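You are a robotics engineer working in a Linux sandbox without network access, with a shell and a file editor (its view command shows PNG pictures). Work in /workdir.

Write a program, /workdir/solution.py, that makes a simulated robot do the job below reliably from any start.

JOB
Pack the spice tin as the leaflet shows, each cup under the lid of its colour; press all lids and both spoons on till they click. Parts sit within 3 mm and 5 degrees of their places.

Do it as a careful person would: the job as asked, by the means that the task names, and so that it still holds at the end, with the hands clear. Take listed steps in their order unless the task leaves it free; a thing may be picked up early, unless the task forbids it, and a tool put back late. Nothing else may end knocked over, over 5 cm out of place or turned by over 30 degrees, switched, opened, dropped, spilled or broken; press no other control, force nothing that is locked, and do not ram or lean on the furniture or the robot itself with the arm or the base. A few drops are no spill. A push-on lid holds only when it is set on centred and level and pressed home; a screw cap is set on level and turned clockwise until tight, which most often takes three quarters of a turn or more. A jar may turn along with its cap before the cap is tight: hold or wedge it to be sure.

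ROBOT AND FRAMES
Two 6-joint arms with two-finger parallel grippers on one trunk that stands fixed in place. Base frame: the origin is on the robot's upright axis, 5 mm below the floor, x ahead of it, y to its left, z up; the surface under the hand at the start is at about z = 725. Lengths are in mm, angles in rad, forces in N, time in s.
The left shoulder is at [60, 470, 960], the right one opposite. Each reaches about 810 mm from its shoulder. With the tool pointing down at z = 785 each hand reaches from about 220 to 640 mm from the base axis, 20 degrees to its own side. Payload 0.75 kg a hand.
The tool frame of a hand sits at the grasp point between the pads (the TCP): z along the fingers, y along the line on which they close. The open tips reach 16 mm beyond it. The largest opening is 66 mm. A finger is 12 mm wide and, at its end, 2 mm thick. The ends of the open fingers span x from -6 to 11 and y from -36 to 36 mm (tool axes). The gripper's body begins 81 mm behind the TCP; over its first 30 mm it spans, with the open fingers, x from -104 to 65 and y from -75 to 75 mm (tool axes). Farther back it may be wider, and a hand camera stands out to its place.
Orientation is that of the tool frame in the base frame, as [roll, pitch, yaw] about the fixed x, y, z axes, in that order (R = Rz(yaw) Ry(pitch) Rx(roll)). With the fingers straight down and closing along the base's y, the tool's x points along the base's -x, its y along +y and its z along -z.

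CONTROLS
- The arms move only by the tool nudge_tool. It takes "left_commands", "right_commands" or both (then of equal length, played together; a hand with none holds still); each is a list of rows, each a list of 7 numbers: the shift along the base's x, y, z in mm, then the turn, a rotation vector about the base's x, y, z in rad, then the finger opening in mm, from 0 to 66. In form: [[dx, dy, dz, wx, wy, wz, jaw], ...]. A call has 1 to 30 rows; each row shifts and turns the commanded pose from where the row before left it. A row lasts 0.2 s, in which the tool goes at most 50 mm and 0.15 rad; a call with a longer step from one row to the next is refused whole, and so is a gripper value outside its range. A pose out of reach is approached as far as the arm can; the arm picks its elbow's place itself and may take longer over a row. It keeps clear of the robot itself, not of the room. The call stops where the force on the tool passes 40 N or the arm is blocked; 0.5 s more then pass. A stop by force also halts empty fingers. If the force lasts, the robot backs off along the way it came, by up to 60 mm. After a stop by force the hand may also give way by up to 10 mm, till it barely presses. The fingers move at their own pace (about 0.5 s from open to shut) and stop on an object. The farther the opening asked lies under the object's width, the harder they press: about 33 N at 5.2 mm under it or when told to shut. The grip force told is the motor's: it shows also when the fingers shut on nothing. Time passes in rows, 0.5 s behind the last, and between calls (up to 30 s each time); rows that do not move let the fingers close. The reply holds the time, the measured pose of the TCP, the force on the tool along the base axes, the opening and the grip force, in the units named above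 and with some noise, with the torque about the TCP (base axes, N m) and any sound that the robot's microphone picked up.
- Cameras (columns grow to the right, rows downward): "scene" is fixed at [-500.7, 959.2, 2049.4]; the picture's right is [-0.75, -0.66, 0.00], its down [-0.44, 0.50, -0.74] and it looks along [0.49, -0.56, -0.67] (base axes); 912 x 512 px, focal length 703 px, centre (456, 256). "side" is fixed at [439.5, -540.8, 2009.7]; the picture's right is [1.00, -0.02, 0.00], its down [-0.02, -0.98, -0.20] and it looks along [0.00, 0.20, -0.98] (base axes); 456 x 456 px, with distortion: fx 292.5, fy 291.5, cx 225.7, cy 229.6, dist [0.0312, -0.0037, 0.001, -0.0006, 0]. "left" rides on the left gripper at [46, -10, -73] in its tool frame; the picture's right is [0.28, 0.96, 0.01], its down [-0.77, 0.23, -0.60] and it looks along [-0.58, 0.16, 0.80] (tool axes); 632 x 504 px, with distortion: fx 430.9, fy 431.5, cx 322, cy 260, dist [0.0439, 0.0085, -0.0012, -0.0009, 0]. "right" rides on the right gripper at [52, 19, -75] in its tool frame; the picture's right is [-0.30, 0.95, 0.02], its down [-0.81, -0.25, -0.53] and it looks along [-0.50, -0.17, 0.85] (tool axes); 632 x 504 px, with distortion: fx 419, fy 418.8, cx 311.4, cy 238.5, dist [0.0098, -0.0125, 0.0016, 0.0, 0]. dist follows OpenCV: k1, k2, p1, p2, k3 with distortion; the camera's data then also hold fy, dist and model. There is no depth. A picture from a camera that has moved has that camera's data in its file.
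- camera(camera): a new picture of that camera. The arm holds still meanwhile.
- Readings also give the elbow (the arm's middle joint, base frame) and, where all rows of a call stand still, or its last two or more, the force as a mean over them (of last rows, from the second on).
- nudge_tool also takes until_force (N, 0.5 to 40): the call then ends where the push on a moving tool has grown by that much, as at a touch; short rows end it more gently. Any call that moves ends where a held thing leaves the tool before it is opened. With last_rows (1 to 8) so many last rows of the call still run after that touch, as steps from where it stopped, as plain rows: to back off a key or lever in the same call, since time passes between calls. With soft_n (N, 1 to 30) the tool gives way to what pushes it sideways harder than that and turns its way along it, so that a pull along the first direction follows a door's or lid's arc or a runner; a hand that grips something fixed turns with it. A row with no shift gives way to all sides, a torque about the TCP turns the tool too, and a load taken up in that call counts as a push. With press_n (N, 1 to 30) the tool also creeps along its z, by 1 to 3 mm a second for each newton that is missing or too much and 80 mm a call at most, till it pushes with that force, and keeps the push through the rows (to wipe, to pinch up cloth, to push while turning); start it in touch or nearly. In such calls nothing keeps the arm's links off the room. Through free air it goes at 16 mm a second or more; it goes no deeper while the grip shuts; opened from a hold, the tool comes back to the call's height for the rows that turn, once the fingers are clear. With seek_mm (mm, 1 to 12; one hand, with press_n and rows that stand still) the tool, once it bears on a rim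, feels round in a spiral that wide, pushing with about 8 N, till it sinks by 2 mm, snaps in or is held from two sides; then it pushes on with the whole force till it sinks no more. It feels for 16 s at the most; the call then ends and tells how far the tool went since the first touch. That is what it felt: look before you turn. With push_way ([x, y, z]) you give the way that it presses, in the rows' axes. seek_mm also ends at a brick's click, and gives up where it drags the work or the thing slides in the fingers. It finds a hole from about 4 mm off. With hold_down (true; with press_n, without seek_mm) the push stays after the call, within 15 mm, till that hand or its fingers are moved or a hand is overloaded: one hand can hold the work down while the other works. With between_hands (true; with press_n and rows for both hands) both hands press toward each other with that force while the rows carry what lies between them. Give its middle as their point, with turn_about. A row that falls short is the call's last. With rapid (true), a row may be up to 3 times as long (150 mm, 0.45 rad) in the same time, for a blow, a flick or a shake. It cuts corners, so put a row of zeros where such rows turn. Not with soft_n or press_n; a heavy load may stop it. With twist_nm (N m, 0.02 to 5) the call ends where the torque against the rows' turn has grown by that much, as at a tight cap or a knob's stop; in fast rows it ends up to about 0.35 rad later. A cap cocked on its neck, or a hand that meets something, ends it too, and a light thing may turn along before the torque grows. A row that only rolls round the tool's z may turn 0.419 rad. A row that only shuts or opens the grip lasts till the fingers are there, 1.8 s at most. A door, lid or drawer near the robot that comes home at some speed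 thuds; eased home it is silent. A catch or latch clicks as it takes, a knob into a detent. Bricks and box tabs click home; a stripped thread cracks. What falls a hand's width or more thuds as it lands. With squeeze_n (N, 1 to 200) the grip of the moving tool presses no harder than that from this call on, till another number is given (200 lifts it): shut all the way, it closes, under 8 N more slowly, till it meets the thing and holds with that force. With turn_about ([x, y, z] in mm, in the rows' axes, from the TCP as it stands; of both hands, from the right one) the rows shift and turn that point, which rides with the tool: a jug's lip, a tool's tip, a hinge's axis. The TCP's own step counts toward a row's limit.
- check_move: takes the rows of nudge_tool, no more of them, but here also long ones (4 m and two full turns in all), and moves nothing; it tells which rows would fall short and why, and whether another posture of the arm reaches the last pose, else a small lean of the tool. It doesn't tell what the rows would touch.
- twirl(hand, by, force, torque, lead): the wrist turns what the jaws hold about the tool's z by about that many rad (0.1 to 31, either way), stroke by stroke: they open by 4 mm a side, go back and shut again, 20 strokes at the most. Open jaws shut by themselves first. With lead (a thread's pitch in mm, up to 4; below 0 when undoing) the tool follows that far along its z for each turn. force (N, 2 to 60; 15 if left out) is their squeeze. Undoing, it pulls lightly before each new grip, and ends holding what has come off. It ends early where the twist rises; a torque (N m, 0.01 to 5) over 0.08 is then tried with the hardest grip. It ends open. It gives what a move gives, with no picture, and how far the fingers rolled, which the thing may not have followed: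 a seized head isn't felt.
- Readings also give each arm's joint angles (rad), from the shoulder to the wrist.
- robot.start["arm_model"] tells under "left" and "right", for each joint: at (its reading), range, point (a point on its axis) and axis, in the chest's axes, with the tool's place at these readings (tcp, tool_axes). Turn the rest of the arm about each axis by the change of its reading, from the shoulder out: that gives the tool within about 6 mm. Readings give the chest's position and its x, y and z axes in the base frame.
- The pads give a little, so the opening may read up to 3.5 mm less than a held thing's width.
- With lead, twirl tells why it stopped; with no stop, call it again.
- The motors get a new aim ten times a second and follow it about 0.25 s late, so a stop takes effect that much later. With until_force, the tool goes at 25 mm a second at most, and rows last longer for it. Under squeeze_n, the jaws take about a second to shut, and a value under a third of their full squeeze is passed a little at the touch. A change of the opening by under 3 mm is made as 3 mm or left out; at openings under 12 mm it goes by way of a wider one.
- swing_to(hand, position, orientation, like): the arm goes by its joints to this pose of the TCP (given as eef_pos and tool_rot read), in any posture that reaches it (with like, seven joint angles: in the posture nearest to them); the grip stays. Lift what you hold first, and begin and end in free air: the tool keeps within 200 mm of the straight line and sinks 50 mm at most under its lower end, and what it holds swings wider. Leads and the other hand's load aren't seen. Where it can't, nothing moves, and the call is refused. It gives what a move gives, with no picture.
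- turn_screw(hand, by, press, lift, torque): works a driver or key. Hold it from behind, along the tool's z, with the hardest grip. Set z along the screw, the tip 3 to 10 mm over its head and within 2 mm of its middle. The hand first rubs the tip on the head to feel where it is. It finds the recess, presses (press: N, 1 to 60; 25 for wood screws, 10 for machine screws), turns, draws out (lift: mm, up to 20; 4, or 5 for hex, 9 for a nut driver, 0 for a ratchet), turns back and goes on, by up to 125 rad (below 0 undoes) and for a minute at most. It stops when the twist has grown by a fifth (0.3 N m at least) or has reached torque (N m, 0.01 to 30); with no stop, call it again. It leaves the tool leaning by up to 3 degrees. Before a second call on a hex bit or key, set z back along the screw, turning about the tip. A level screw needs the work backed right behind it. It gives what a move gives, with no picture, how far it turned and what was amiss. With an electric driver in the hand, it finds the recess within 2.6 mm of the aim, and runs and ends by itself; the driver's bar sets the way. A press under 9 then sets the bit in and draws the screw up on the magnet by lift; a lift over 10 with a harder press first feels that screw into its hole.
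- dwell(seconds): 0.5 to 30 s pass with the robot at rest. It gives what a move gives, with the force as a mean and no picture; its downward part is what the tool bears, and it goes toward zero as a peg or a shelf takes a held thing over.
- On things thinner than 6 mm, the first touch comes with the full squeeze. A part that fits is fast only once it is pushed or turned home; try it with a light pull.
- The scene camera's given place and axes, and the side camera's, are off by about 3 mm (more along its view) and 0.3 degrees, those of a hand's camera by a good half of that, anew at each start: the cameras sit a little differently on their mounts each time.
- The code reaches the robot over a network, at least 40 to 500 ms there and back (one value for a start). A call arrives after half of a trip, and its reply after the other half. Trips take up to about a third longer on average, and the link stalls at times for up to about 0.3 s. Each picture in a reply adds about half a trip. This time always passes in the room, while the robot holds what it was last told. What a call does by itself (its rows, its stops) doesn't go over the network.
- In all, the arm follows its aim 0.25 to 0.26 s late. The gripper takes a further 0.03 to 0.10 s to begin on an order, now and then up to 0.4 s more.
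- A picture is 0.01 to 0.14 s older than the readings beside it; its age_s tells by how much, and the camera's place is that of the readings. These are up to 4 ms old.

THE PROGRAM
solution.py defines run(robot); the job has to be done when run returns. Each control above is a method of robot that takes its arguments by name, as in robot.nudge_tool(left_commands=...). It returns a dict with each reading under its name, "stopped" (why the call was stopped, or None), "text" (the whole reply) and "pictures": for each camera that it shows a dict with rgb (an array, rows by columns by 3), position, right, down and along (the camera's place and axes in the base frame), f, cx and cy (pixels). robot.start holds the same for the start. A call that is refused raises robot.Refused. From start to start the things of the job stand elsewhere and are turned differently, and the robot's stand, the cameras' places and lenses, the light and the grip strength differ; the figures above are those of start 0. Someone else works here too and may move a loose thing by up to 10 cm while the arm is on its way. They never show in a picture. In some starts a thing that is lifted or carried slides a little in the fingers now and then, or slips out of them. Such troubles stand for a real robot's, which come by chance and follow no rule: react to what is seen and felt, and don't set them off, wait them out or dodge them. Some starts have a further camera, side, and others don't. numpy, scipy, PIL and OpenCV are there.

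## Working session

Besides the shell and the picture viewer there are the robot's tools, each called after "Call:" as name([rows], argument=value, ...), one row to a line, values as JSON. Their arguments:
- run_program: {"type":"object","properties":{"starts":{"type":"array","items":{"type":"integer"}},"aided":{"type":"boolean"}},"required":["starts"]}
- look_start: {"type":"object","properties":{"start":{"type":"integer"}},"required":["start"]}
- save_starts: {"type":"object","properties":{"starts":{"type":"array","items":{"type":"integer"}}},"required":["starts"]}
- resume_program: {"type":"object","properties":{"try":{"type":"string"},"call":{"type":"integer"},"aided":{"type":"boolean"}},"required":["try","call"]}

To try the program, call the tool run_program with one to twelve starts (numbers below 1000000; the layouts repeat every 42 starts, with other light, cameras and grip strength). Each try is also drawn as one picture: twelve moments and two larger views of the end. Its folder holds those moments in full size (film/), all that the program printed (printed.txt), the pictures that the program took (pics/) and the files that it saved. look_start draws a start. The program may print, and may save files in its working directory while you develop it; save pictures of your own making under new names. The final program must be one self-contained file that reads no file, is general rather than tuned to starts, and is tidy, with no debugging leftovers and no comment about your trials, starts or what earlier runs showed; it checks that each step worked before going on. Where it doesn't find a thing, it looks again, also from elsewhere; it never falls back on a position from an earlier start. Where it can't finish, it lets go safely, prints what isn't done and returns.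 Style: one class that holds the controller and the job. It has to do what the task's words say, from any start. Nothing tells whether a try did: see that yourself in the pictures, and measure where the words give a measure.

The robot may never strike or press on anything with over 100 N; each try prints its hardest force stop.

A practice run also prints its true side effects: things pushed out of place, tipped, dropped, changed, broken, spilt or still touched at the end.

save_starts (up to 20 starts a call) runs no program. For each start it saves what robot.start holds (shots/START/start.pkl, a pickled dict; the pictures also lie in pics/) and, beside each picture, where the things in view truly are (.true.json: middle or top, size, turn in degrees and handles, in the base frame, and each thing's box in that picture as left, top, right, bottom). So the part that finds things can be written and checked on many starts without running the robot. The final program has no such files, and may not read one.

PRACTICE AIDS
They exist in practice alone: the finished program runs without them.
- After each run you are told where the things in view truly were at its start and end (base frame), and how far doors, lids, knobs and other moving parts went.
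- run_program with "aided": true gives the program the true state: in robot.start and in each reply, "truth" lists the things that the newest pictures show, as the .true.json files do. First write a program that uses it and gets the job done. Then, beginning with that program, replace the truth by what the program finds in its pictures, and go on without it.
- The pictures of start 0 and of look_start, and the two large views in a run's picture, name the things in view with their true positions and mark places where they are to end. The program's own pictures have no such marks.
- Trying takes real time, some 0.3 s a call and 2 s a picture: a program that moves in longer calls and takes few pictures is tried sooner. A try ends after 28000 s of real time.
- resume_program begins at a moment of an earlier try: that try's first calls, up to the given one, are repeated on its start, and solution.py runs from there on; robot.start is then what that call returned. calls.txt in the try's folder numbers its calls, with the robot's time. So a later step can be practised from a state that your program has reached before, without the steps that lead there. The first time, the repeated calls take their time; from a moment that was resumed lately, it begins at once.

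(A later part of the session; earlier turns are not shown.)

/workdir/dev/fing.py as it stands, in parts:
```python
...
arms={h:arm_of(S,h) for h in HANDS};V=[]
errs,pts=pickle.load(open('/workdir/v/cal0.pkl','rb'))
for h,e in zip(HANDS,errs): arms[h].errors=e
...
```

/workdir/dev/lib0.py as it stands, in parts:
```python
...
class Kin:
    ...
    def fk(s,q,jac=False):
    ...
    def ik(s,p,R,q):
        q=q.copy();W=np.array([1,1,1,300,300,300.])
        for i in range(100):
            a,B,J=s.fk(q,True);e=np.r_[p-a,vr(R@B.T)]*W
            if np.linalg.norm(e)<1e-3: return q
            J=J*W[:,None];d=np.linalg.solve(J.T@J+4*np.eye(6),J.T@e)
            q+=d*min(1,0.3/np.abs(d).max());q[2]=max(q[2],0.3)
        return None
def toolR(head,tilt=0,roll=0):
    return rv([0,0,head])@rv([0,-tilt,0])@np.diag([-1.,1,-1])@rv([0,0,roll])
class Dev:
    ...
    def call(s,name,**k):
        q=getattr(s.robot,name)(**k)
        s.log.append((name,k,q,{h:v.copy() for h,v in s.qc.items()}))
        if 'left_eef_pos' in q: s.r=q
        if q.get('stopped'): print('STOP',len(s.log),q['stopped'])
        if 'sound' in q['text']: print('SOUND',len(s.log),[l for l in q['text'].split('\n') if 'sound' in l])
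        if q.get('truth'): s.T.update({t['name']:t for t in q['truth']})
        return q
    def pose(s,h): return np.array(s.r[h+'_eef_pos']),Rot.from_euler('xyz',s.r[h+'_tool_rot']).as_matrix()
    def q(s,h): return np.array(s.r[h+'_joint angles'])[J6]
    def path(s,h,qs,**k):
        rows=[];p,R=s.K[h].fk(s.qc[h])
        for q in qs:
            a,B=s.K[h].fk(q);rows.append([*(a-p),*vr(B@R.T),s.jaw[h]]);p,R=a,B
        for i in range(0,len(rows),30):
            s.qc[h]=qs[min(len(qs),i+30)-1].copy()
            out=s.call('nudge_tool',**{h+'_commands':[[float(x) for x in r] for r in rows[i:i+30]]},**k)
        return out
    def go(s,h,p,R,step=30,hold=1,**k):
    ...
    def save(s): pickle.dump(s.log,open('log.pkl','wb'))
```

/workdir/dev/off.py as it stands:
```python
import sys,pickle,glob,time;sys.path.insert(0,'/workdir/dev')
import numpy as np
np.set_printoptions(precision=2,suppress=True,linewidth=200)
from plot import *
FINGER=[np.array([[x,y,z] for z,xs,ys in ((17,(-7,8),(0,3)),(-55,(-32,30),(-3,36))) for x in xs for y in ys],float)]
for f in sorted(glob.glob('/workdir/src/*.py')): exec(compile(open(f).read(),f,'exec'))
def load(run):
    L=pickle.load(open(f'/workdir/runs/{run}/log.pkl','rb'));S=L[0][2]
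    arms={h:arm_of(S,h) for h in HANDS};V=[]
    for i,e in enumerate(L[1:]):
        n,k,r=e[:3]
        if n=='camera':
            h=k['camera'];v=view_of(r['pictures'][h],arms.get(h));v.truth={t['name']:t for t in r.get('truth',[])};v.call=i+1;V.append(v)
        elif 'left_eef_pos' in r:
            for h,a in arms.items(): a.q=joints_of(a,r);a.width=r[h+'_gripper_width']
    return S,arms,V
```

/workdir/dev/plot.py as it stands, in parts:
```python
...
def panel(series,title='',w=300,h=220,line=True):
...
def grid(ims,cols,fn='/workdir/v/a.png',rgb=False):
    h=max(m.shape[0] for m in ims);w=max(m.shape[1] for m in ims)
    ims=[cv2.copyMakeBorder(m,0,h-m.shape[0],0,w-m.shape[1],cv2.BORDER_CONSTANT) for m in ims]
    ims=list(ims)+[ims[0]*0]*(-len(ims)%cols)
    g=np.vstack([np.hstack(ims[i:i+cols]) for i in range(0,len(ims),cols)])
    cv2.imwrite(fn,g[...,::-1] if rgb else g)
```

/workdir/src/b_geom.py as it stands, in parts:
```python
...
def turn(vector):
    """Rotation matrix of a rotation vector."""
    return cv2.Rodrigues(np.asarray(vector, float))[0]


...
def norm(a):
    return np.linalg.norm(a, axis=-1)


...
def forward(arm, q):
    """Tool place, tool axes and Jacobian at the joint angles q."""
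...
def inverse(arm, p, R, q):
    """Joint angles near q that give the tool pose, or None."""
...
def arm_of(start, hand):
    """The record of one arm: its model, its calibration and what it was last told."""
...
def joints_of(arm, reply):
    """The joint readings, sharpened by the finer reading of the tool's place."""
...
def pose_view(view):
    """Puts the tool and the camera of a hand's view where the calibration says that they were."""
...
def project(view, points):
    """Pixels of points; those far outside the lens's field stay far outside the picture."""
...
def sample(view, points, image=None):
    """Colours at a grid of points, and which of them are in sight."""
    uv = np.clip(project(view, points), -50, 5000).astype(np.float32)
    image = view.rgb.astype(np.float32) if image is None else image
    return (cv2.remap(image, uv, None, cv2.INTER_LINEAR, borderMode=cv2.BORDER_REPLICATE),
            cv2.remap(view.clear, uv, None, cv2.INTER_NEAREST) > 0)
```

View /workdir/v/a.png

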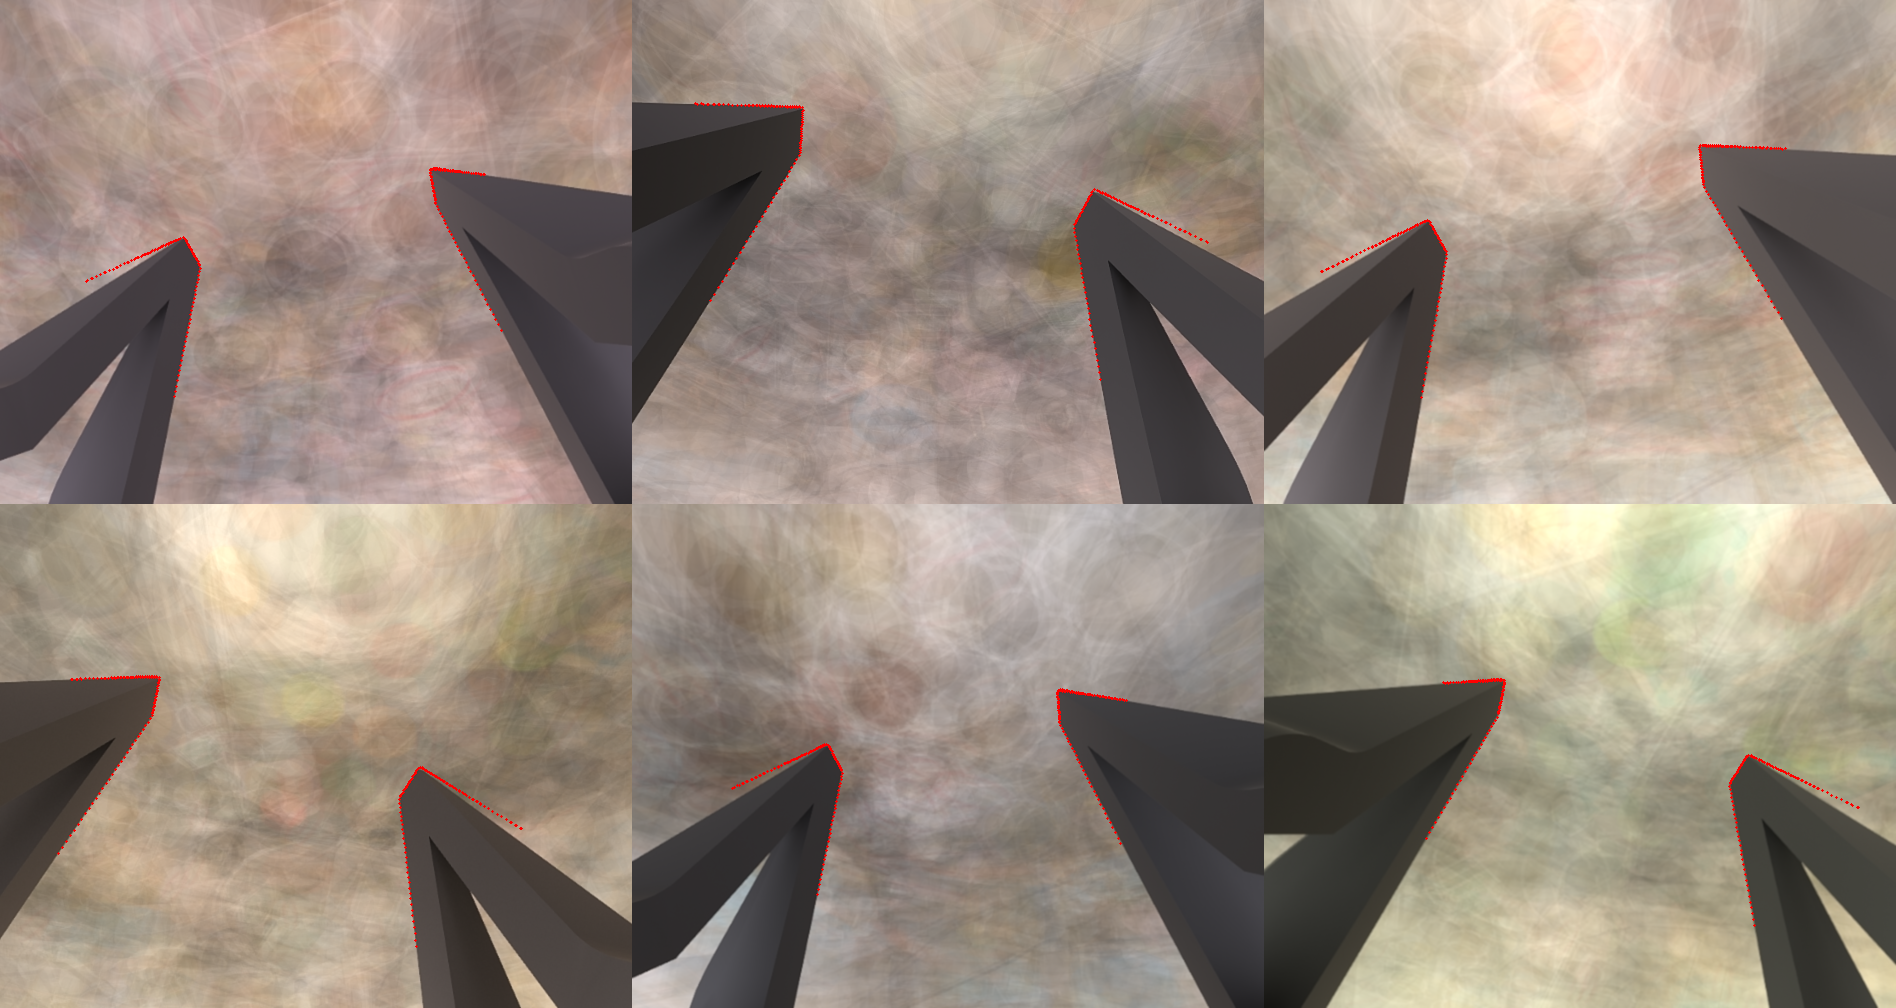

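```bash
cd /workdir && cat > dev/fing3.py <<'EOF'
exec(open('/workdir/dev/off.py').read())
from scipy.optimize import least_squares
from scipy.ndimage import map_coordinates
D=pickle.load(open('/workdir/v/fing.pkl','rb'))
def pts(p,w,d=0):
    zt,xp,xm,y0,t,si,so,sp,sm=p
    L=np.linspace(2,45,30)[:,None]+d;u=np.linspace(.15,.85,30)[:,None]+d/10
    P=np.vstack([[xp,y0+t,zt]+L*[sp,so,-1],[xm,y0,zt]+L*[-sm,si,-1],[xm,y0,zt]+u*[xp-xm,0,0]])+[0,w/2,0]
    return np.vstack([P,P*[1,-1,1]])
p0=np.array([17.5,8.3,-2,0.4,1.,.09,.42,.225,.35]);x=np.r_[p0,np.zeros(18)]
for R in (14,6,3):
    obs=[]
    for i,w in enumerate(D):
        s=x[9+3*i:12+3*i];u=project(w,pts(x[:9],w.width)+s);t=project(w,pts(x[:9],w.width,.1)+s)-u;n=np.c_[-t[:,1],t[:,0]];n/=norm(n)[:,None]
        o=np.arange(-R,R,.1);e=map_coordinates(w.E,(u[:,None]+o[:,None]*n[:,None]).transpose(2,0,1)[::-1],order=3)
        obs.append((u+o[e.argmax(1)][:,None]*n,n))
    def f(x): return np.concatenate([((project(w,pts(x[:9],w.width)+x[9+3*i:12+3*i])-obs[i][0])*obs[i][1]).sum(1) for i,w in enumerate(D)]+[x[9:]*.3])
    r=least_squares(f,x,loss='soft_l1',f_scale=.3);x=r.x
    print(x[:9].round(3).tolist(),np.median(abs(r.fun)))
for i,w in enumerate(D): print(w.name,x[9+3*i:12+3*i],w.e[6:9],np.median(abs(r.fun[180*i:180*i+180])))
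EOF
python dev/fing3.py
```

```text
[17.832, 7.364, -2.753, 0.676, 2.145, 0.096, 0.424, 0.204, 0.353] 0.11191787671781295
[16.226, 8.092, -1.816, 0.083, 2.085, 0.097, 0.423, 0.204, 0.354] 0.10742222811511966
[16.682, 7.87, -2.077, 0.251, 2.112, 0.097, 0.422, 0.205, 0.354] 0.1067771542958469
(0, 'right') [0.2  0.39 0.28] [ 3.11  0.28 -4.55] 0.19285602378641295
(0, 'left') [-0.18  0.24  0.18] [-1.72  0.94 -1.91] 0.2988662841747836
(5, 'right') [ 0.11 -0.11 -0.05] [-1.46  1.03 -2.06] 0.0969536959096
(5, 'left') [-0.07  0.06  0.17] [-0.69  1.1  -0.55] 0.09714100334228248
(12, 'right') [-0.   -0.08 -0.12] [ 1.48  2.41 -1.75] 0.1081966978100751
(12, 'left') [-0.06  0.23 -0.49] [-2.18  0.37 -2.14] 0.09734689461217766
```

```bash
cd /workdir && cat > dev/top.py <<'EOF'
exec(open('/workdir/dev/off.py').read())
S,arms,V=load('006_start0')
errs,pts=pickle.load(open('/workdir/v/cal0.pkl','rb'))
for h,e in zip(HANDS,errs): arms[h].errors=e
V=[v for v in V if v.arm and v.arm.hand=='left']
for v in V: pose_view(v)
def mosaic(c,yaw,w,h,k,n=9):
    u,t=np.meshgrid(np.arange(-w,w,1/k),np.arange(h,-h,-1/k))
    P=c+u[...,None]*way(yaw)+t[...,None]*way(yaw+np.pi/2)
    VV=sorted([v for v in V if sample(v,P[::20,::20])[1].mean()>.6],key=lambda v:norm(v.C-c))[:n]
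    A=[]
    for v in VV:
        im,ok=sample(v,P);im[~ok]=np.nan;A.append(im)
    im=np.nan_to_num(np.nanmean(A,0)).astype(np.uint8)
    for i in range(-(w//10)*10,w,10): im[::6,(i+w)*k]=(255,0,0) if i else (0,255,0);cv2.putText(im,str(i),((i+w)*k,12),0,.35,(0,0,255))
    for i in range(-(h//10)*10+10,h,10): im[(h-i)*k,::6]=(255,0,0) if i else (0,255,0);cv2.putText(im,str(i),(0,(h-i)*k),0,.35,(0,0,255))
    return im
if __name__=='__main__':
    c=np.array([479+6.62,94+2.38,729+.7])
    grid([mosaic(c+UP*14,np.radians(-168),95,40,5),mosaic(c+UP*19,np.radians(-168),95,40,5),mosaic(c+[-105,10,4],-1.7,95,40,5),mosaic(c+[-105,10,9],-1.7,95,40,5)],2,rgb=True)
EOF
python dev/top.py 2>/dev/null; python - <<'EOF'
import cv2,numpy as np
im=cv2.imread('/workdir/runs/009_start0/pics/006_right.png')
cv2.imwrite('/workdir/v/b.png',cv2.resize(im[0:310,80:440][::-1,::-1],None,fx=4,fy=4,interpolation=cv2.INTER_CUBIC))
EOF
```

```text
(no output)
```

View /workdir/v/a.png

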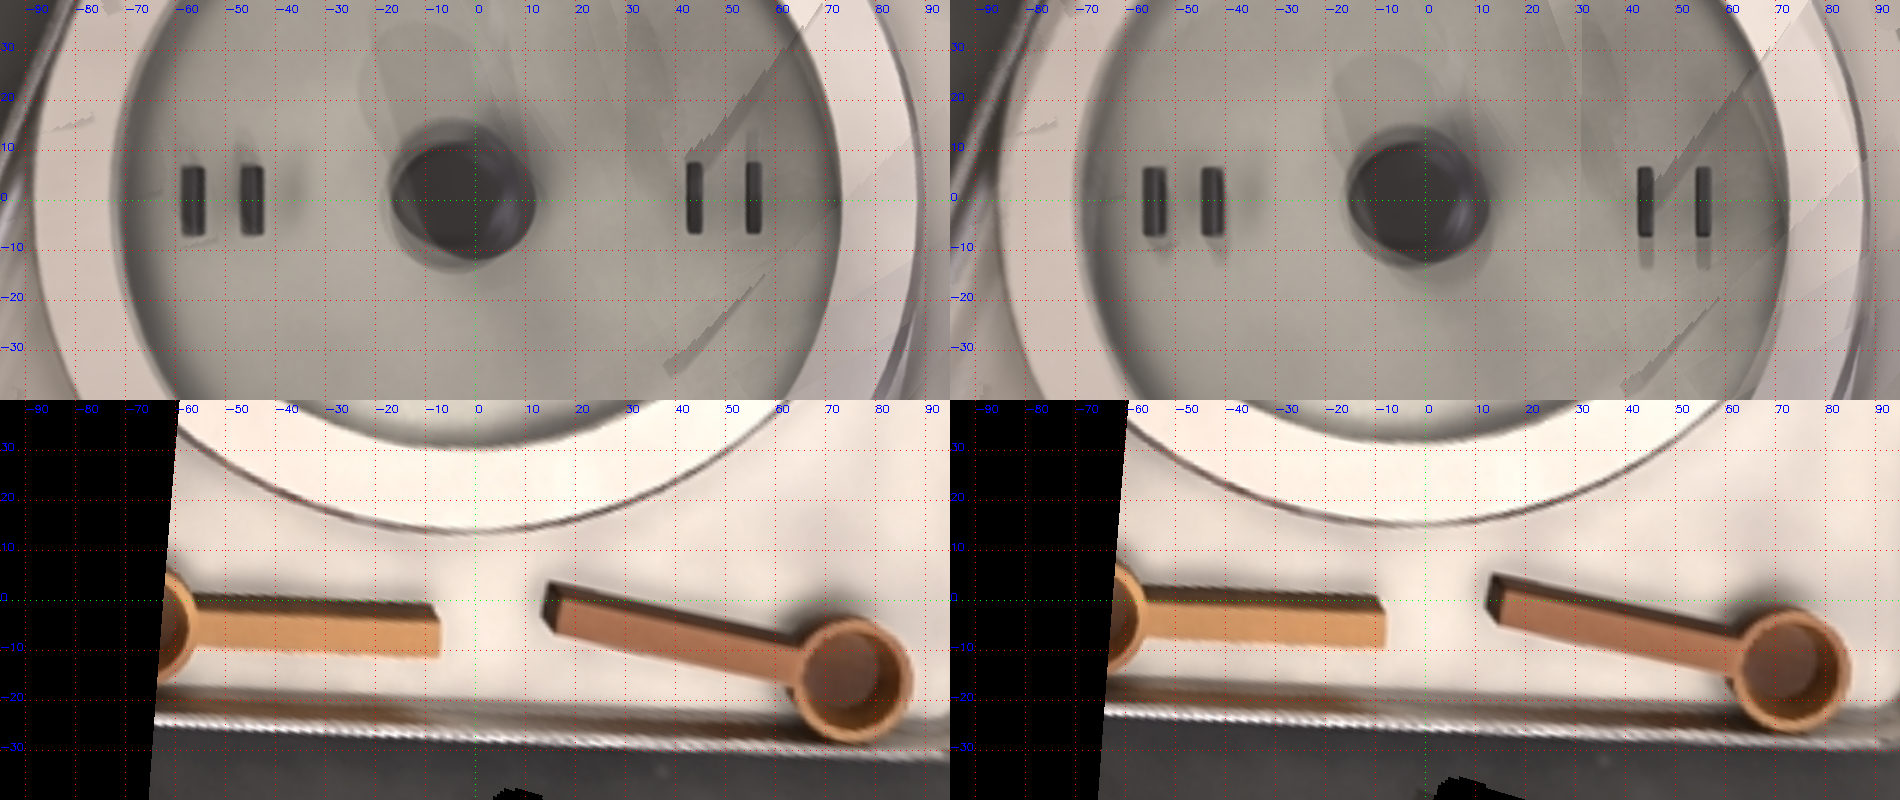

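View /workdir/v/b.png

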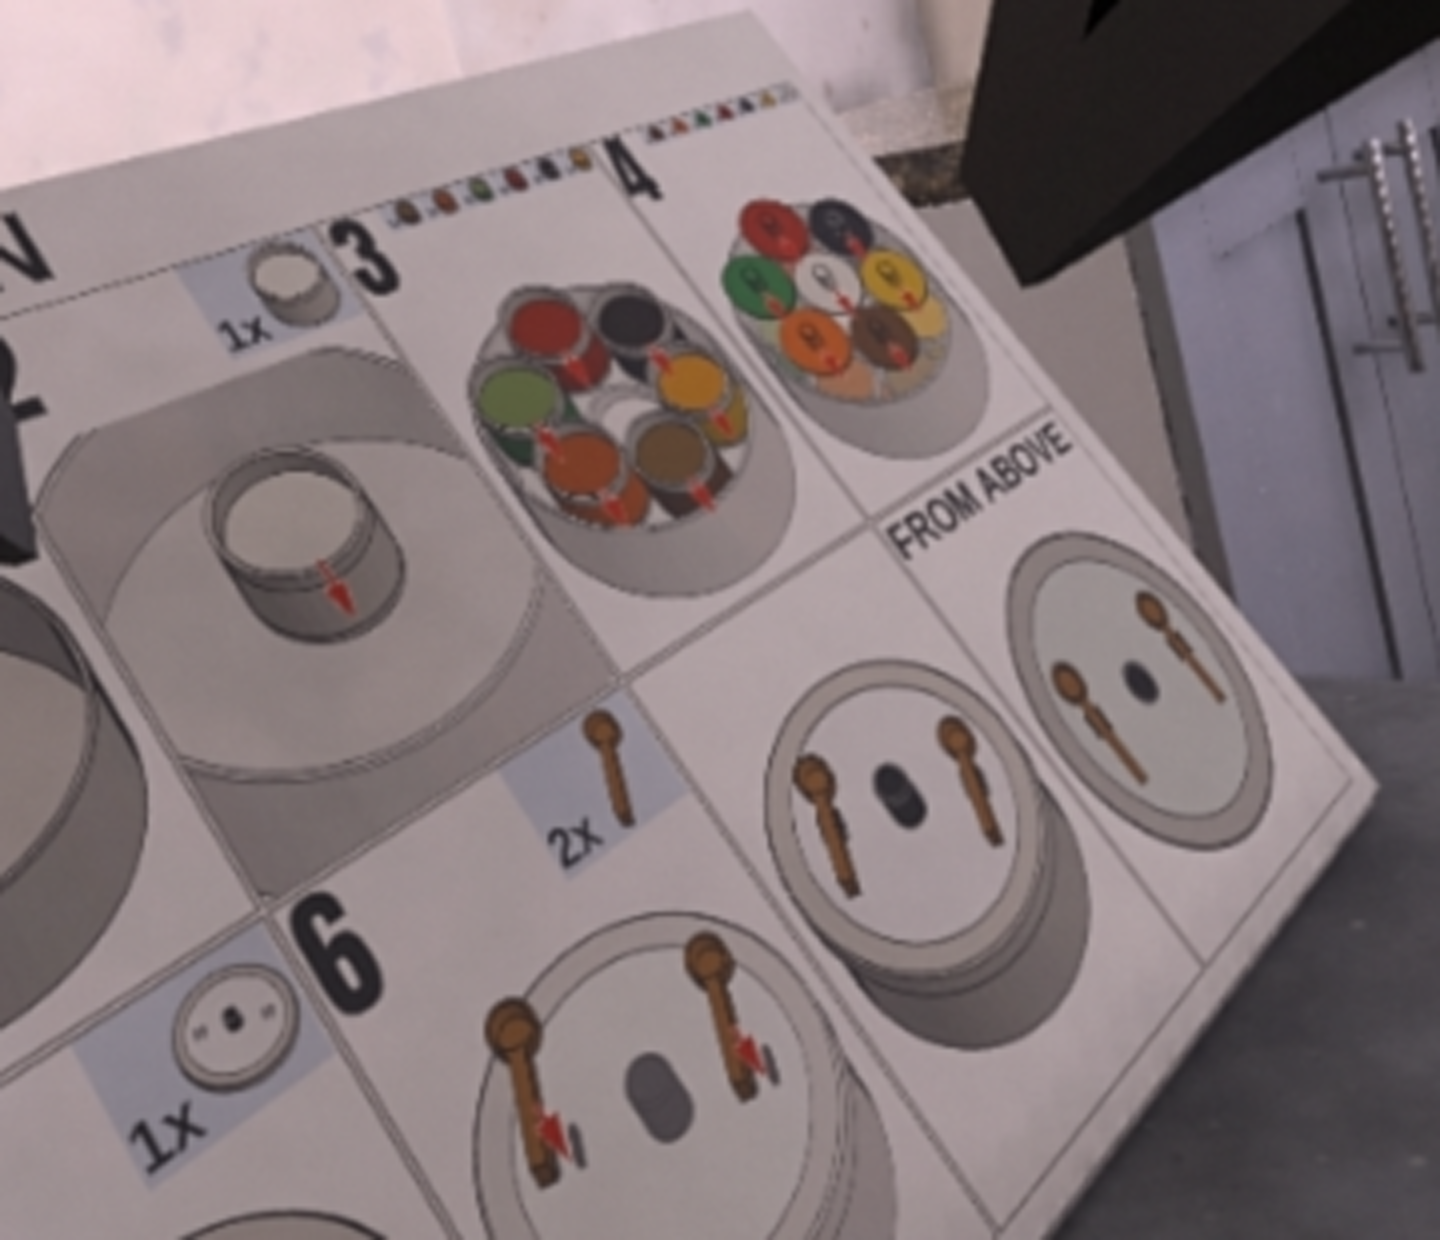

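```bash
cd /workdir && cat dev/lib0.py > solution.py && cat >> solution.py <<'EOF'
def run(robot):
    d=Dev(robot);h='right';K=d.K[h]
    np.set_printoptions(precision=1,suppress=True,linewidth=200)
    def show(t):
        p,R=d.pose(h);J=K.fk(d.q(h),True)[2];F=np.r_[d.r[h+'_ft_force'],np.array(d.r[h+'_moment'])*1000]
        print(t,'t',d.r['clock'],'cmd',K.fk(d.qc[h])[0],'p',p,'dq',(d.qc[h]-d.q(h))*1e3,'F',F[:3],'tau',(J.T@F).round(),d.r['stopped'])
    print(robot.check_move(right_commands=[[0,0,0,0,0,0,66],[500,0,0,0,0,0,66]])['text'])
    p=np.array([330,-330,900.]);R=toolR(0.3,0)
    r=d.call('swing_to',hand=h,position=p.tolist(),orientation=Rot.from_matrix(R).as_euler('xyz').tolist());d.qc[h]=K.ik(p,R,d.qc[h]);show('swing')
    d.call('dwell',seconds=2);show('dwell')
    d.jaw[h]=0
    for s in (1,-1,1,-1):
        q0=d.qc[h].copy();d.path(h,[q0+s*i*.01 for i in (1,2,3,4,5,6,7,8,9,10,10)]);show('j')
    for x in (600,630,645,655,660,663):
        d.go(h,[60+(x-60)*np.cos(.7),-470+(x-60)*np.sin(.7),960],toolR(.7,np.pi/2*0)) if 0 else d.go(h,np.array([60,-470,1000])+(x-60-2+200)*np.array([np.cos(.7),np.sin(.7),0])+200*(toolR(.7,1.1)[:,2]-toolR(.7,np.pi/2)[:,2]),toolR(.7,1.1));show('reach %d q2 %.3f'%(x,d.qc[h][2]))
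    d.go(h,[400,-250,950],R)
    d.go(h,[325,-260,800],R)
    for z in (760,745,735,725,715,705,695,685,675,665):
        d.go(h,[325,-260,z],R,step=5);show('down')
        if d.r['stopped']: print(d.r['text']);break
    d.path(h,[d.qc[h]]*3);show('still')
    d.go(h,[325,-260,800],R,step=20);show('up')
    p=np.array([325,-260,800.])
    d.call('swing_to',hand=h,position=p.tolist(),orientation=Rot.from_matrix(R).as_euler('xyz').tolist());d.qc[h]=K.ik(p,R,d.qc[h]);show('swing')
    d.go(h,[325,-260,735],R,step=5);show('down')
    for n in (10,20,30):
        d.path(h,[d.qc[h]]*15,press_n=n);show('press %d'%n);print([l for l in d.r['text'].split('\n') if not l.startswith('left')])
    d.path(h,[d.qc[h]]*3);show('still')
    d.go(h,[325,-260,800],R,step=20);show('up')
    d.save()
EOF
```

```text
(no output)
```

Call:
run_program(starts=[0], aided=true)

```text
start 0: the program ran to its end; ended at 54 s after 28 calls; force stops 2, the hardest at 55 N; side effects: none; picture: runs/011_start0/film.png
truly, at the start (base frame, mm): round spice tin middle [425.0, -130.0, 754.0], turned 1.0 degrees; salt cup middle [438.0, -470.0, 747.0], turned -66.0 degrees; turmeric cup middle [562.0, -338.0, 747.0], turned -172.0 degrees; mustard cup middle [493.0, -369.0, 747.0], turned -179.0 degrees; chilli cup middle [495.0, -303.0, 747.0], turned 42.0 degrees; cardamom cup middle [529.0, -441.0, 747.0], turned 22.0 degrees; masala cup middle [423.0, -315.0, 747.0], turned -122.0 degrees; cumin cup middle [397.0, -383.0, 747.0], turned 148.0 degrees; white cup lid middle [498.0, 296.0, 739.0], turned 113.0 degrees; yellow cup lid middle [579.0, 277.0, 739.0], turned -145.0 degrees; black cup lid middle [527.0, 230.0, 739.0], turned -134.0 degrees; red cup lid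 middle [433.0, 237.0, 739.0], turned 148.0 degrees; green cup lid middle [554.0, 338.0, 739.0], turned -153.0 degrees; orange cup lid middle [441.0, 376.0, 739.0], turned -38.0 degrees; brown cup lid middle [437.0, 307.0, 739.0], turned 89.0 degrees; glass tin lid middle [479.0, 94.0, 747.0], turned -168.0 degrees
truly, at the end (base frame, mm): round spice tin middle [425.0, -130.0, 754.0], turned 1.0 degrees; salt cup middle [438.0, -470.0, 747.0], turned -66.0 degrees; turmeric cup middle [562.0, -338.0, 747.0], turned -172.0 degrees; mustard cup middle [493.0, -369.0, 747.0], turned -179.0 degrees; chilli cup middle [495.0, -303.0, 747.0], turned 42.0 degrees; cardamom cup middle [529.0, -441.0, 747.0], turned 22.0 degrees; masala cup middle [423.0, -315.0, 747.0], turned -122.0 degrees; cumin cup middle [397.0, -383.0, 747.0], turned 148.0 degrees; white cup lid middle [498.0, 296.0, 739.0], turned 113.0 degrees; yellow cup lid middle [579.0, 277.0, 739.0], turned -145.0 degrees; black cup lid middle [527.0, 230.0, 739.0], turned -134.0 degrees; red cup lid middle [433.0, 237.0, 739.0], turned 148.0 degrees; green cup lid middle [554.0, 338.0, 739.0], turned -153.0 degrees; orange cup lid middle [441.0, 376.0, 739.0], turned -38.0 degrees; brown cup lid middle [437.0, 307.0, 739.0], turned 89.0 degrees; glass tin lid middle [479.0, 94.0, 747.0], turned -168.0 degrees
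0.0, 1.0, -0.0001], [-0.0003, 0.0001, 1.0]]', 'stops so far: 1, the hardest at 55 N']
press 20 t 49.9 cmd [ 325. -260.  735.] p [ 323.9 -260.7  740.9] dq [  0.3  19.7  -2.9  -1.4 -21.5   2.1] F [-2.4 -3.1 24.7] tau [ -206. -7046. -1475.  -186.  1227.  -109.] None
['clock: 49.9', 'right_eef_pos: [323.9, -260.7, 740.9]', 'right_tool_rot: [-3.139, -0.005, -2.839]', 'right_ft_force: [-2.4, -3.1, 24.7]', 'right_mean force: [-3.17, -3.78, 24.94]', 'right_moment: [-0.27, 0.35, 0.11]', 'right_gripper_width: 0.4', 'right_finger_force: 1.2', 'right_joint angles: [0.67, 0.468, 0.0, 2.152, 0.002, 0.527, 0.367]', 'right_elbow: [208.0, -353.0, 1200.9]', "right joints allow a turn about the tool's z of: [2.618, -3.316]", 'chest position: [-0.4, -0.0, 960.2]', 'chest axes: [[1.0, 0.0, 0.0005], [0.0, 1.0, -0.0001], [-0.0005, 0.0001, 1.0]]', 'stops so far: 1, the hardest at 55 N']
STOP 26 stopped in row 4 (right hand): the force on the tool passed its limit at 47 N (the readings are from after the stop); the commanded pose is now the measured one
press 30 t 51.3 cmd [ 325. -260.  735.] p [ 323.7 -260.6  740.9] dq [  0.3  19.7  -2.9  -1.4 -21.5   2.1] F [-2.1 -1.1  4.4] tau [  119. -1200.   190.    69.   242.    30.] stopped in row 4 (right hand): the force on the tool passed its limit at 47 N (the readings are from after the stop); the commanded pose is now the measured one
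['clock: 51.3', 'right_eef_pos: [323.7, -260.6, 740.9]', 'right_tool_rot: [-3.139, -0.005, -2.839]', 'right_ft_force: [-2.1, -1.1, 4.4]', 'right_mean force: [-3.71, -5.45, 31.25]', 'right_moment: [0.14, -0.18, -0.03]', 'right_gripper_width: 0.4', 'right_finger_force: 1.3', 'right_joint angles: [0.67, 0.468, 0.0, 2.152, 0.002, 0.527, 0.367]', 'right_elbow: [208.0, -353.0, 1200.9]', "right joints allow a turn about the tool's z of: [2.618, -3.316]", 'chest position: [-0.1, -0.0, 960.2]', 'chest axes: [[1.0, 0.0001, 0.0001], [-0.0001, 1.0, -0.0001], [-0.0001, 0.0001, 1.0]]', 'stops so far: 2, the hardest at 55 N', 'stopped in row 4 (right hand): the force on the tool passed its limit at 47 N (the readings are from after the stop); the commanded pose is now the measured one']
still t 52.5 cmd [ 325. -260.  735.] p [ 323.7 -260.7  740.9] dq [  0.3  19.7  -2.9  -1.4 -21.5   2.1] F [-2.1 -1.1  4. ] tau [ 139. -742.  573.   65.  565.   10.] None
up t 54.0 cmd [ 325. -260.  800.] p [ 320.7 -263.2  798.3] dq [  0.3  -3.2  -3.2  -1.5 -19.3   2.2] F [ -2.5   0.  -10. ] tau [ 527. 3170. 2236.  225. -132.  -12.] None
```

```bash
cd /workdir && cat $(ls -d runs/* | tail -1)/printed.txt | cut -c1-420 | head -70
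```

```text
right hand would fall short: row 2 (row 2: the arm is stretched; short by 386.0 mm and 0.0 rad; no clear posture reaches the last pose from here)
swing t 2.0 cmd [ 330. -330.  900.] p [ 327.7 -329.7  892.1] dq [ -4.4 -28.1   3.    2.2  -5.6  -9.2] F [11.2  6.9 -1.6] tau [  160.    23. -4008.   321. -2198.   115.] None
dwell t 4.6 cmd [ 330. -330.  900.] p [ 327.4 -330.   891.9] dq [ -4.4 -26.1   1.    2.2  -5.6  -9.2] F [10.1  7.4 -1.7] tau [  487.   132. -3683.   435. -2024.    76.] None
j t 7.3 cmd [ 249.9 -324.8  856. ] p [ 251.9 -325.   854.9] dq [ 0.6 -1.1 -0.   4.2  8.4  3.8] F [1.7 0.2 2.8] tau [ -159. -1319. -1542.  -199.  -625.   -56.] None
j t 10.1 cmd [ 330. -330.  900.] p [ 322.  -331.8  887.8] dq [ -4.4 -26.1 -18.   -1.8   1.4  -9.2] F [-0.3  1.6 -7.1] tau [ 341. 2334. 1768.  406.  110.  116.] None
j t 12.8 cmd [ 249.9 -324.8  856. ] p [ 251.5 -325.4  855.4] dq [ 2.6  1.9 -2.   4.2 10.4  5.8] F [ 1.5 -0.1  3.3] tau [ -126. -1323. -1411.  -259.  -452.  -109.] None
j t 15.6 cmd [ 330. -330.  900.] p [ 323.7 -332.9  889.2] dq [ -1.4 -26.1 -11.   -1.8  -5.6  -0.2] F [-0.2  1.6 -7.1] tau [ 449. 2474. 1883.  241.  230.    1.] None
reach 600 q2 1.138 t 19.4 cmd [607.8  -8.6 909.3] p [607.  -14.6 895.8] dq [  7.2  -6.1 -16.8 -26.8  -7.8  30.2] F [-14.5 -11.    3.2] tau [ 607. -694. 2978.  -30. 1607.  -41.] None
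reach 630 q2 0.890 t 20.3 cmd [630.8  10.7 909.3] p [630.1   4.5 898.9] dq [  7.1   3.7 -28.4 -12.9   4.   16.3] F [-21.1 -15.7   1.7] tau [1061. -123. 3604.  -29. 1726.  -75.] None
reach 645 q2 0.725 t 21.3 cmd [642.2  20.4 909.3] p [641.2  15.2 896. ] dq [  4.1   0.7 -31.6  -5.6   7.2  10. ] F [-21.4 -19.4   2.3] tau [-856. -350. 3182.    8. 1878.   57.] None
reach 655 q2 0.580 t 22.3 cmd [649.9  26.8 909.3] p [648.5  22.8 895.7] dq [  4.1   2.9 -36.1  -2.5  11.5   4.8] F [-23.  -21.5   2.4] tau [-1301.  -280.  2899.   -75.  2105.    22.] None
reach 660 q2 0.481 t 23.3 cmd [653.7  30.1 909.3] p [652.   26.3 894.9] dq [  2.1   6.4 -48.1   1.6  19.    2.7] F [-25.  -22.6   2. ] tau [-979.  226. 3009.  -10. 2404.   76.] None
reach 663 q2 0.400 t 24.2 cmd [656.   32.  909.3] p [653.8  28.4 895.1] dq [  2.1  17.9 -68.2   2.7  27.6  -0.3] F [-23.5 -20.    2.2] tau [-177. -141. 2254.   27. 2106.   40.] None
down t 31.9 cmd [ 325. -260.  760.] p [ 324.6 -262.2  758.5] dq [ 3.3 -2.9 -2.1  0.5 -1.7  4.1] F [1.  1.1 6.6] tau [  163. -2060. -1269.   -74.   172.   -80.] None
down t 33.5 cmd [ 325. -260.  745.] p [ 323.7 -263.1  743.4] dq [ 3.3 -1.9 -3.5  0.5 -4.3  4.1] F [-1.5 -2.4  5.9] tau [-231. -937.  808. -196. 1009.  -89.] None
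down t 34.9 cmd [ 325. -260.  735.] p [ 323.8 -263.1  740.8] dq [  5.3  21.7  -5.9   2.6 -25.5   4.1] F [-6.9 -7.3 30. ] tau [ -551. -7149.   886.   -82.  2778.    49.] None
STOP 19 stopped in row 3 (right hand): the force on the tool passed its limit at 55 N (the readings are from after the stop); the commanded pose is now the measured one
down t 35.9 cmd [ 325. -260.  725.] p [ 322.6 -259.7  741.2] dq [ -3.7  52.7  -9.5  -6.4 -47.    2.1] F [0.5 5.4 1.3] tau [ 1252. -1230. -1893.   483.  -715.    59.] stopped in row 3 (right hand): the force on the tool passed its limit at 55 N (the readings are from after the stop); the commanded pose is now the measured one
clock: 35.9
left_eef_pos: [449.0, 271.5, 965.8]
left_tool_rot: [3.135, -0.012, 3.14]
left_ft_force: [-4.8, 1.0, -2.2]
left_moment: [-0.19, -0.23, -0.04]
left_gripper_width: 65.9
left_finger_force: 0.0
left_joint angles: [0.471, 0.302, 0.0, 1.48, 0.0, 1.374, 0.469]
left_elbow: [190.0, 403.9, 1229.0]
right_eef_pos: [322.6, -259.7, 741.2]
right_tool_rot: [3.14, -0.005, -2.84]
right_ft_force: [0.5, 5.4, 1.3]
right_moment: [0.04, 0.07, -0.06]
right_gripper_width: 9.4
right_finger_force: 0.1
right_joint angles: [0.674, 0.466, 0.0, 2.155, 0.007, 0.525, 0.367]
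right_elbow: [207.0, -352.9, 1201.2]
right joints allow a turn about the tool's z of: [2.618, -3.316]
chest position: [0.0, -0.0, 960.2]
chest axes: [[1.0, 0.0001, 0.0], [-0.0001, 1.0, -0.0001], [0.0, 0.0001, 1.0]]
stops so far: 1, the hardest at 55 N
stopped in row 3 (right hand): the force on the tool passed its limit at 55 N (the readings are from after the stop); the commanded pose is now the measured one
still t 37.0 cmd [ 325. -260.  725.] p [ 323.8 -261.7  741.1] dq [  2.3  52.7  -9.5  -2.4 -47.    4.1] F [ 1.   1.8 -0.5] tau [ 156. -391. -943.  201. -523.  109.] None
up t 38.6 cmd [ 325. -260.  800.] p [ 320.2 -264.4  808.1] dq [  2.3  22.8   0.8  -1.5 -52.3   4.2] F [-0.5 -1.4 -9.8] tau [-321. 3000. 1981.  -25. -247.   58.] None
swing t 39.4 cmd [ 325. -260.  800.] p [ 323.7 -261.7  799.4] dq [  2.3  -1.2   0.8  -1.5 -10.3   4.2] F [-0.2  0.2  5.3] tau [  154. -1337.  -557.   -56.   458.   -59.] None
down t 42.8 cmd [ 325. -260.  735.] p [ 324.  -260.8  741. ] dq [  0.3  19.7  -2.9  -1.4 -21.5   2.1] F [-5.5 -6.5 27.4] tau [ -614. -6685.   489.   -95.  2413.    51.] None
press 10 t 46.3 cmd [ 325. -260.  735.] p [ 323.9 -260.7  741. ] dq [  0.3  19.7  -2.9  -1.4 -23.5   2.1] F [-3.4 -4.2 17.1] tau [ -286. -4263.   230.  -233.  1414.  -109.] None
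['clock: 46.3', 'right_eef_pos: [323.9, -260.7, 741.0]', 'right_tool_rot: [-3.139, -0.005, -2.839]', 'right_ft_force: [-3.4, -4.2, 17.1]', 'right_mean force: [-3.05, -3.78, 16.55]', 'right_moment: [-0.24, 0.24, 0.11]', 'right_gripper_width: 0.4', 'right_finger_force: 0.9', 'right_joint angles: [0.67, 0.468, 0.0, 2.152, 0.002, 0.529, 0.367]', 'right_elbow: [208.0, -353.0, 1200.9]', "right joints allow a turn about the
press 20 t 49.9 cmd [ 325. -260.  735.] p [ 323.9 -260.7  740.9] dq [  0.3  19.7  -2.9  -1.4 -21.5   2.1] F [-2.4 -3.1 24.7] tau [ -206. -7046. -1475.  -186.  1227.  -109.] None
['clock: 49.9', 'right_eef_pos: [323.9, -260.7, 740.9]', 'right_tool_rot: [-3.139, -0.005, -2.839]', 'right_ft_force: [-2.4, -3.1, 24.7]', 'right_mean force: [-3.17, -3.78, 24.94]', 'right_moment: [-0.27, 0.35, 0.11]', 'right_gripper_width: 0.4', 'right_finger_force: 1.2', 'right_joint angles: [0.67, 0.468, 0.0, 2.152, 0.002, 0.527, 0.367]', 'right_elbow: [208.0, -353.0, 1200.9]', "right joints allow a turn about the
STOP 26 stopped in row 4 (right hand): the force on the tool passed its limit at 47 N (the readings are from after the stop); the commanded pose is now the measured one
press 30 t 51.3 cmd [ 325. -260.  735.] p [ 323.7 -260.6  740.9] dq [  0.3  19.7  -2.9  -1.4 -21.5   2.1] F [-2.1 -1.1  4.4] tau [  119. -1200.   190.    69.   242.    30.] stopped in row 4 (right hand): the force on the tool passed its limit at 47 N (the readings are from after the stop); the commanded pose is now the measured one
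['clock: 51.3', 'right_eef_pos: [323.7, -260.6, 740.9]', 'right_tool_rot: [-3.139, -0.005, -2.839]', 'right_ft_force: [-2.1, -1.1, 4.4]', 'right_mean force: [-3.71, -5.45, 31.25]', 'right_moment: [0.14, -0.18, -0.03]', 'right_gripper_width: 0.4', 'right_finger_force: 1.3', 'right_joint angles: [0.67, 0.468, 0.0, 2.152, 0.002, 0.527, 0.367]', 'right_elbow: [208.0, -353.0, 1200.9]', "right joints allow a turn about the
still t 52.5 cmd [ 325. -260.  735.] p [ 323.7 -260.7  740.9] dq [  0.3  19.7  -2.9  -1.4 -21.5   2.1] F [-2.1 -1.1  4. ] tau [ 139. -742.  573.   65.  565.   10.] None
up t 54.0 cmd [ 325. -260.  800.] p [ 320.7 -263.2  798.3] dq [  0.3  -3.2  -3.2  -1.5 -19.3   2.2] F [ -2.5   0.  -10. ] tau [ 527. 3170. 2236.  225. -132.  -12.] None
```

```bash
cd /workdir && cat > dev/kp.py <<'EOF'
exec(open('/workdir/dev/off.py').read())
ims=[]
for run,h in (('006_start0','right'),('006_start5','left'),('006_start12','right'),('007_start0','right')):
    L=pickle.load(open(f'/workdir/runs/{run}/log.pkl','rb'));a=arm_of(L[0][2],h);X=[];Y=[]
    p,R,_=forward(a,a.q0);qc=a.q0
    for e in L[1:]:
        n,k,r=e[:3]
        if n=='nudge_tool' and h+'_commands' in k:
            for row in k[h+'_commands']: p=p+row[:3];R=turn(row[3:6])@R
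            q=joints_of(a,r);qc=inverse(a,p,R,q)
            if qc is None or abs(q[4])<.4: continue
            J=forward(a,q)[2];X.append(qc-q);Y.append(-J.T@np.r_[r[h+'_ft_force'],np.array(r[h+'_moment'])*1000]/1000)
    X=np.array(X);Y=np.array(Y)
    print(run,[round(np.polyfit(np.diff(X[:,j]),np.diff(Y[:,j]),1)[0]) for j in range(6)])
    ims+=[panel([(X[:,j]*1e3,Y[:,j])],f'{run} j{j}',line=False) for j in range(6)]
grid(ims,6)
EOF
python dev/kp.py
```

```text
006_start0 [31, -18, 166, 5, -37, 0]
006_start5 [-5, 7, 283, 0, -74, 1]
006_start12 [7, 1, 123, -2, -58, -1]
007_start0 [26, 119, 315, 21, -138, 2]
```

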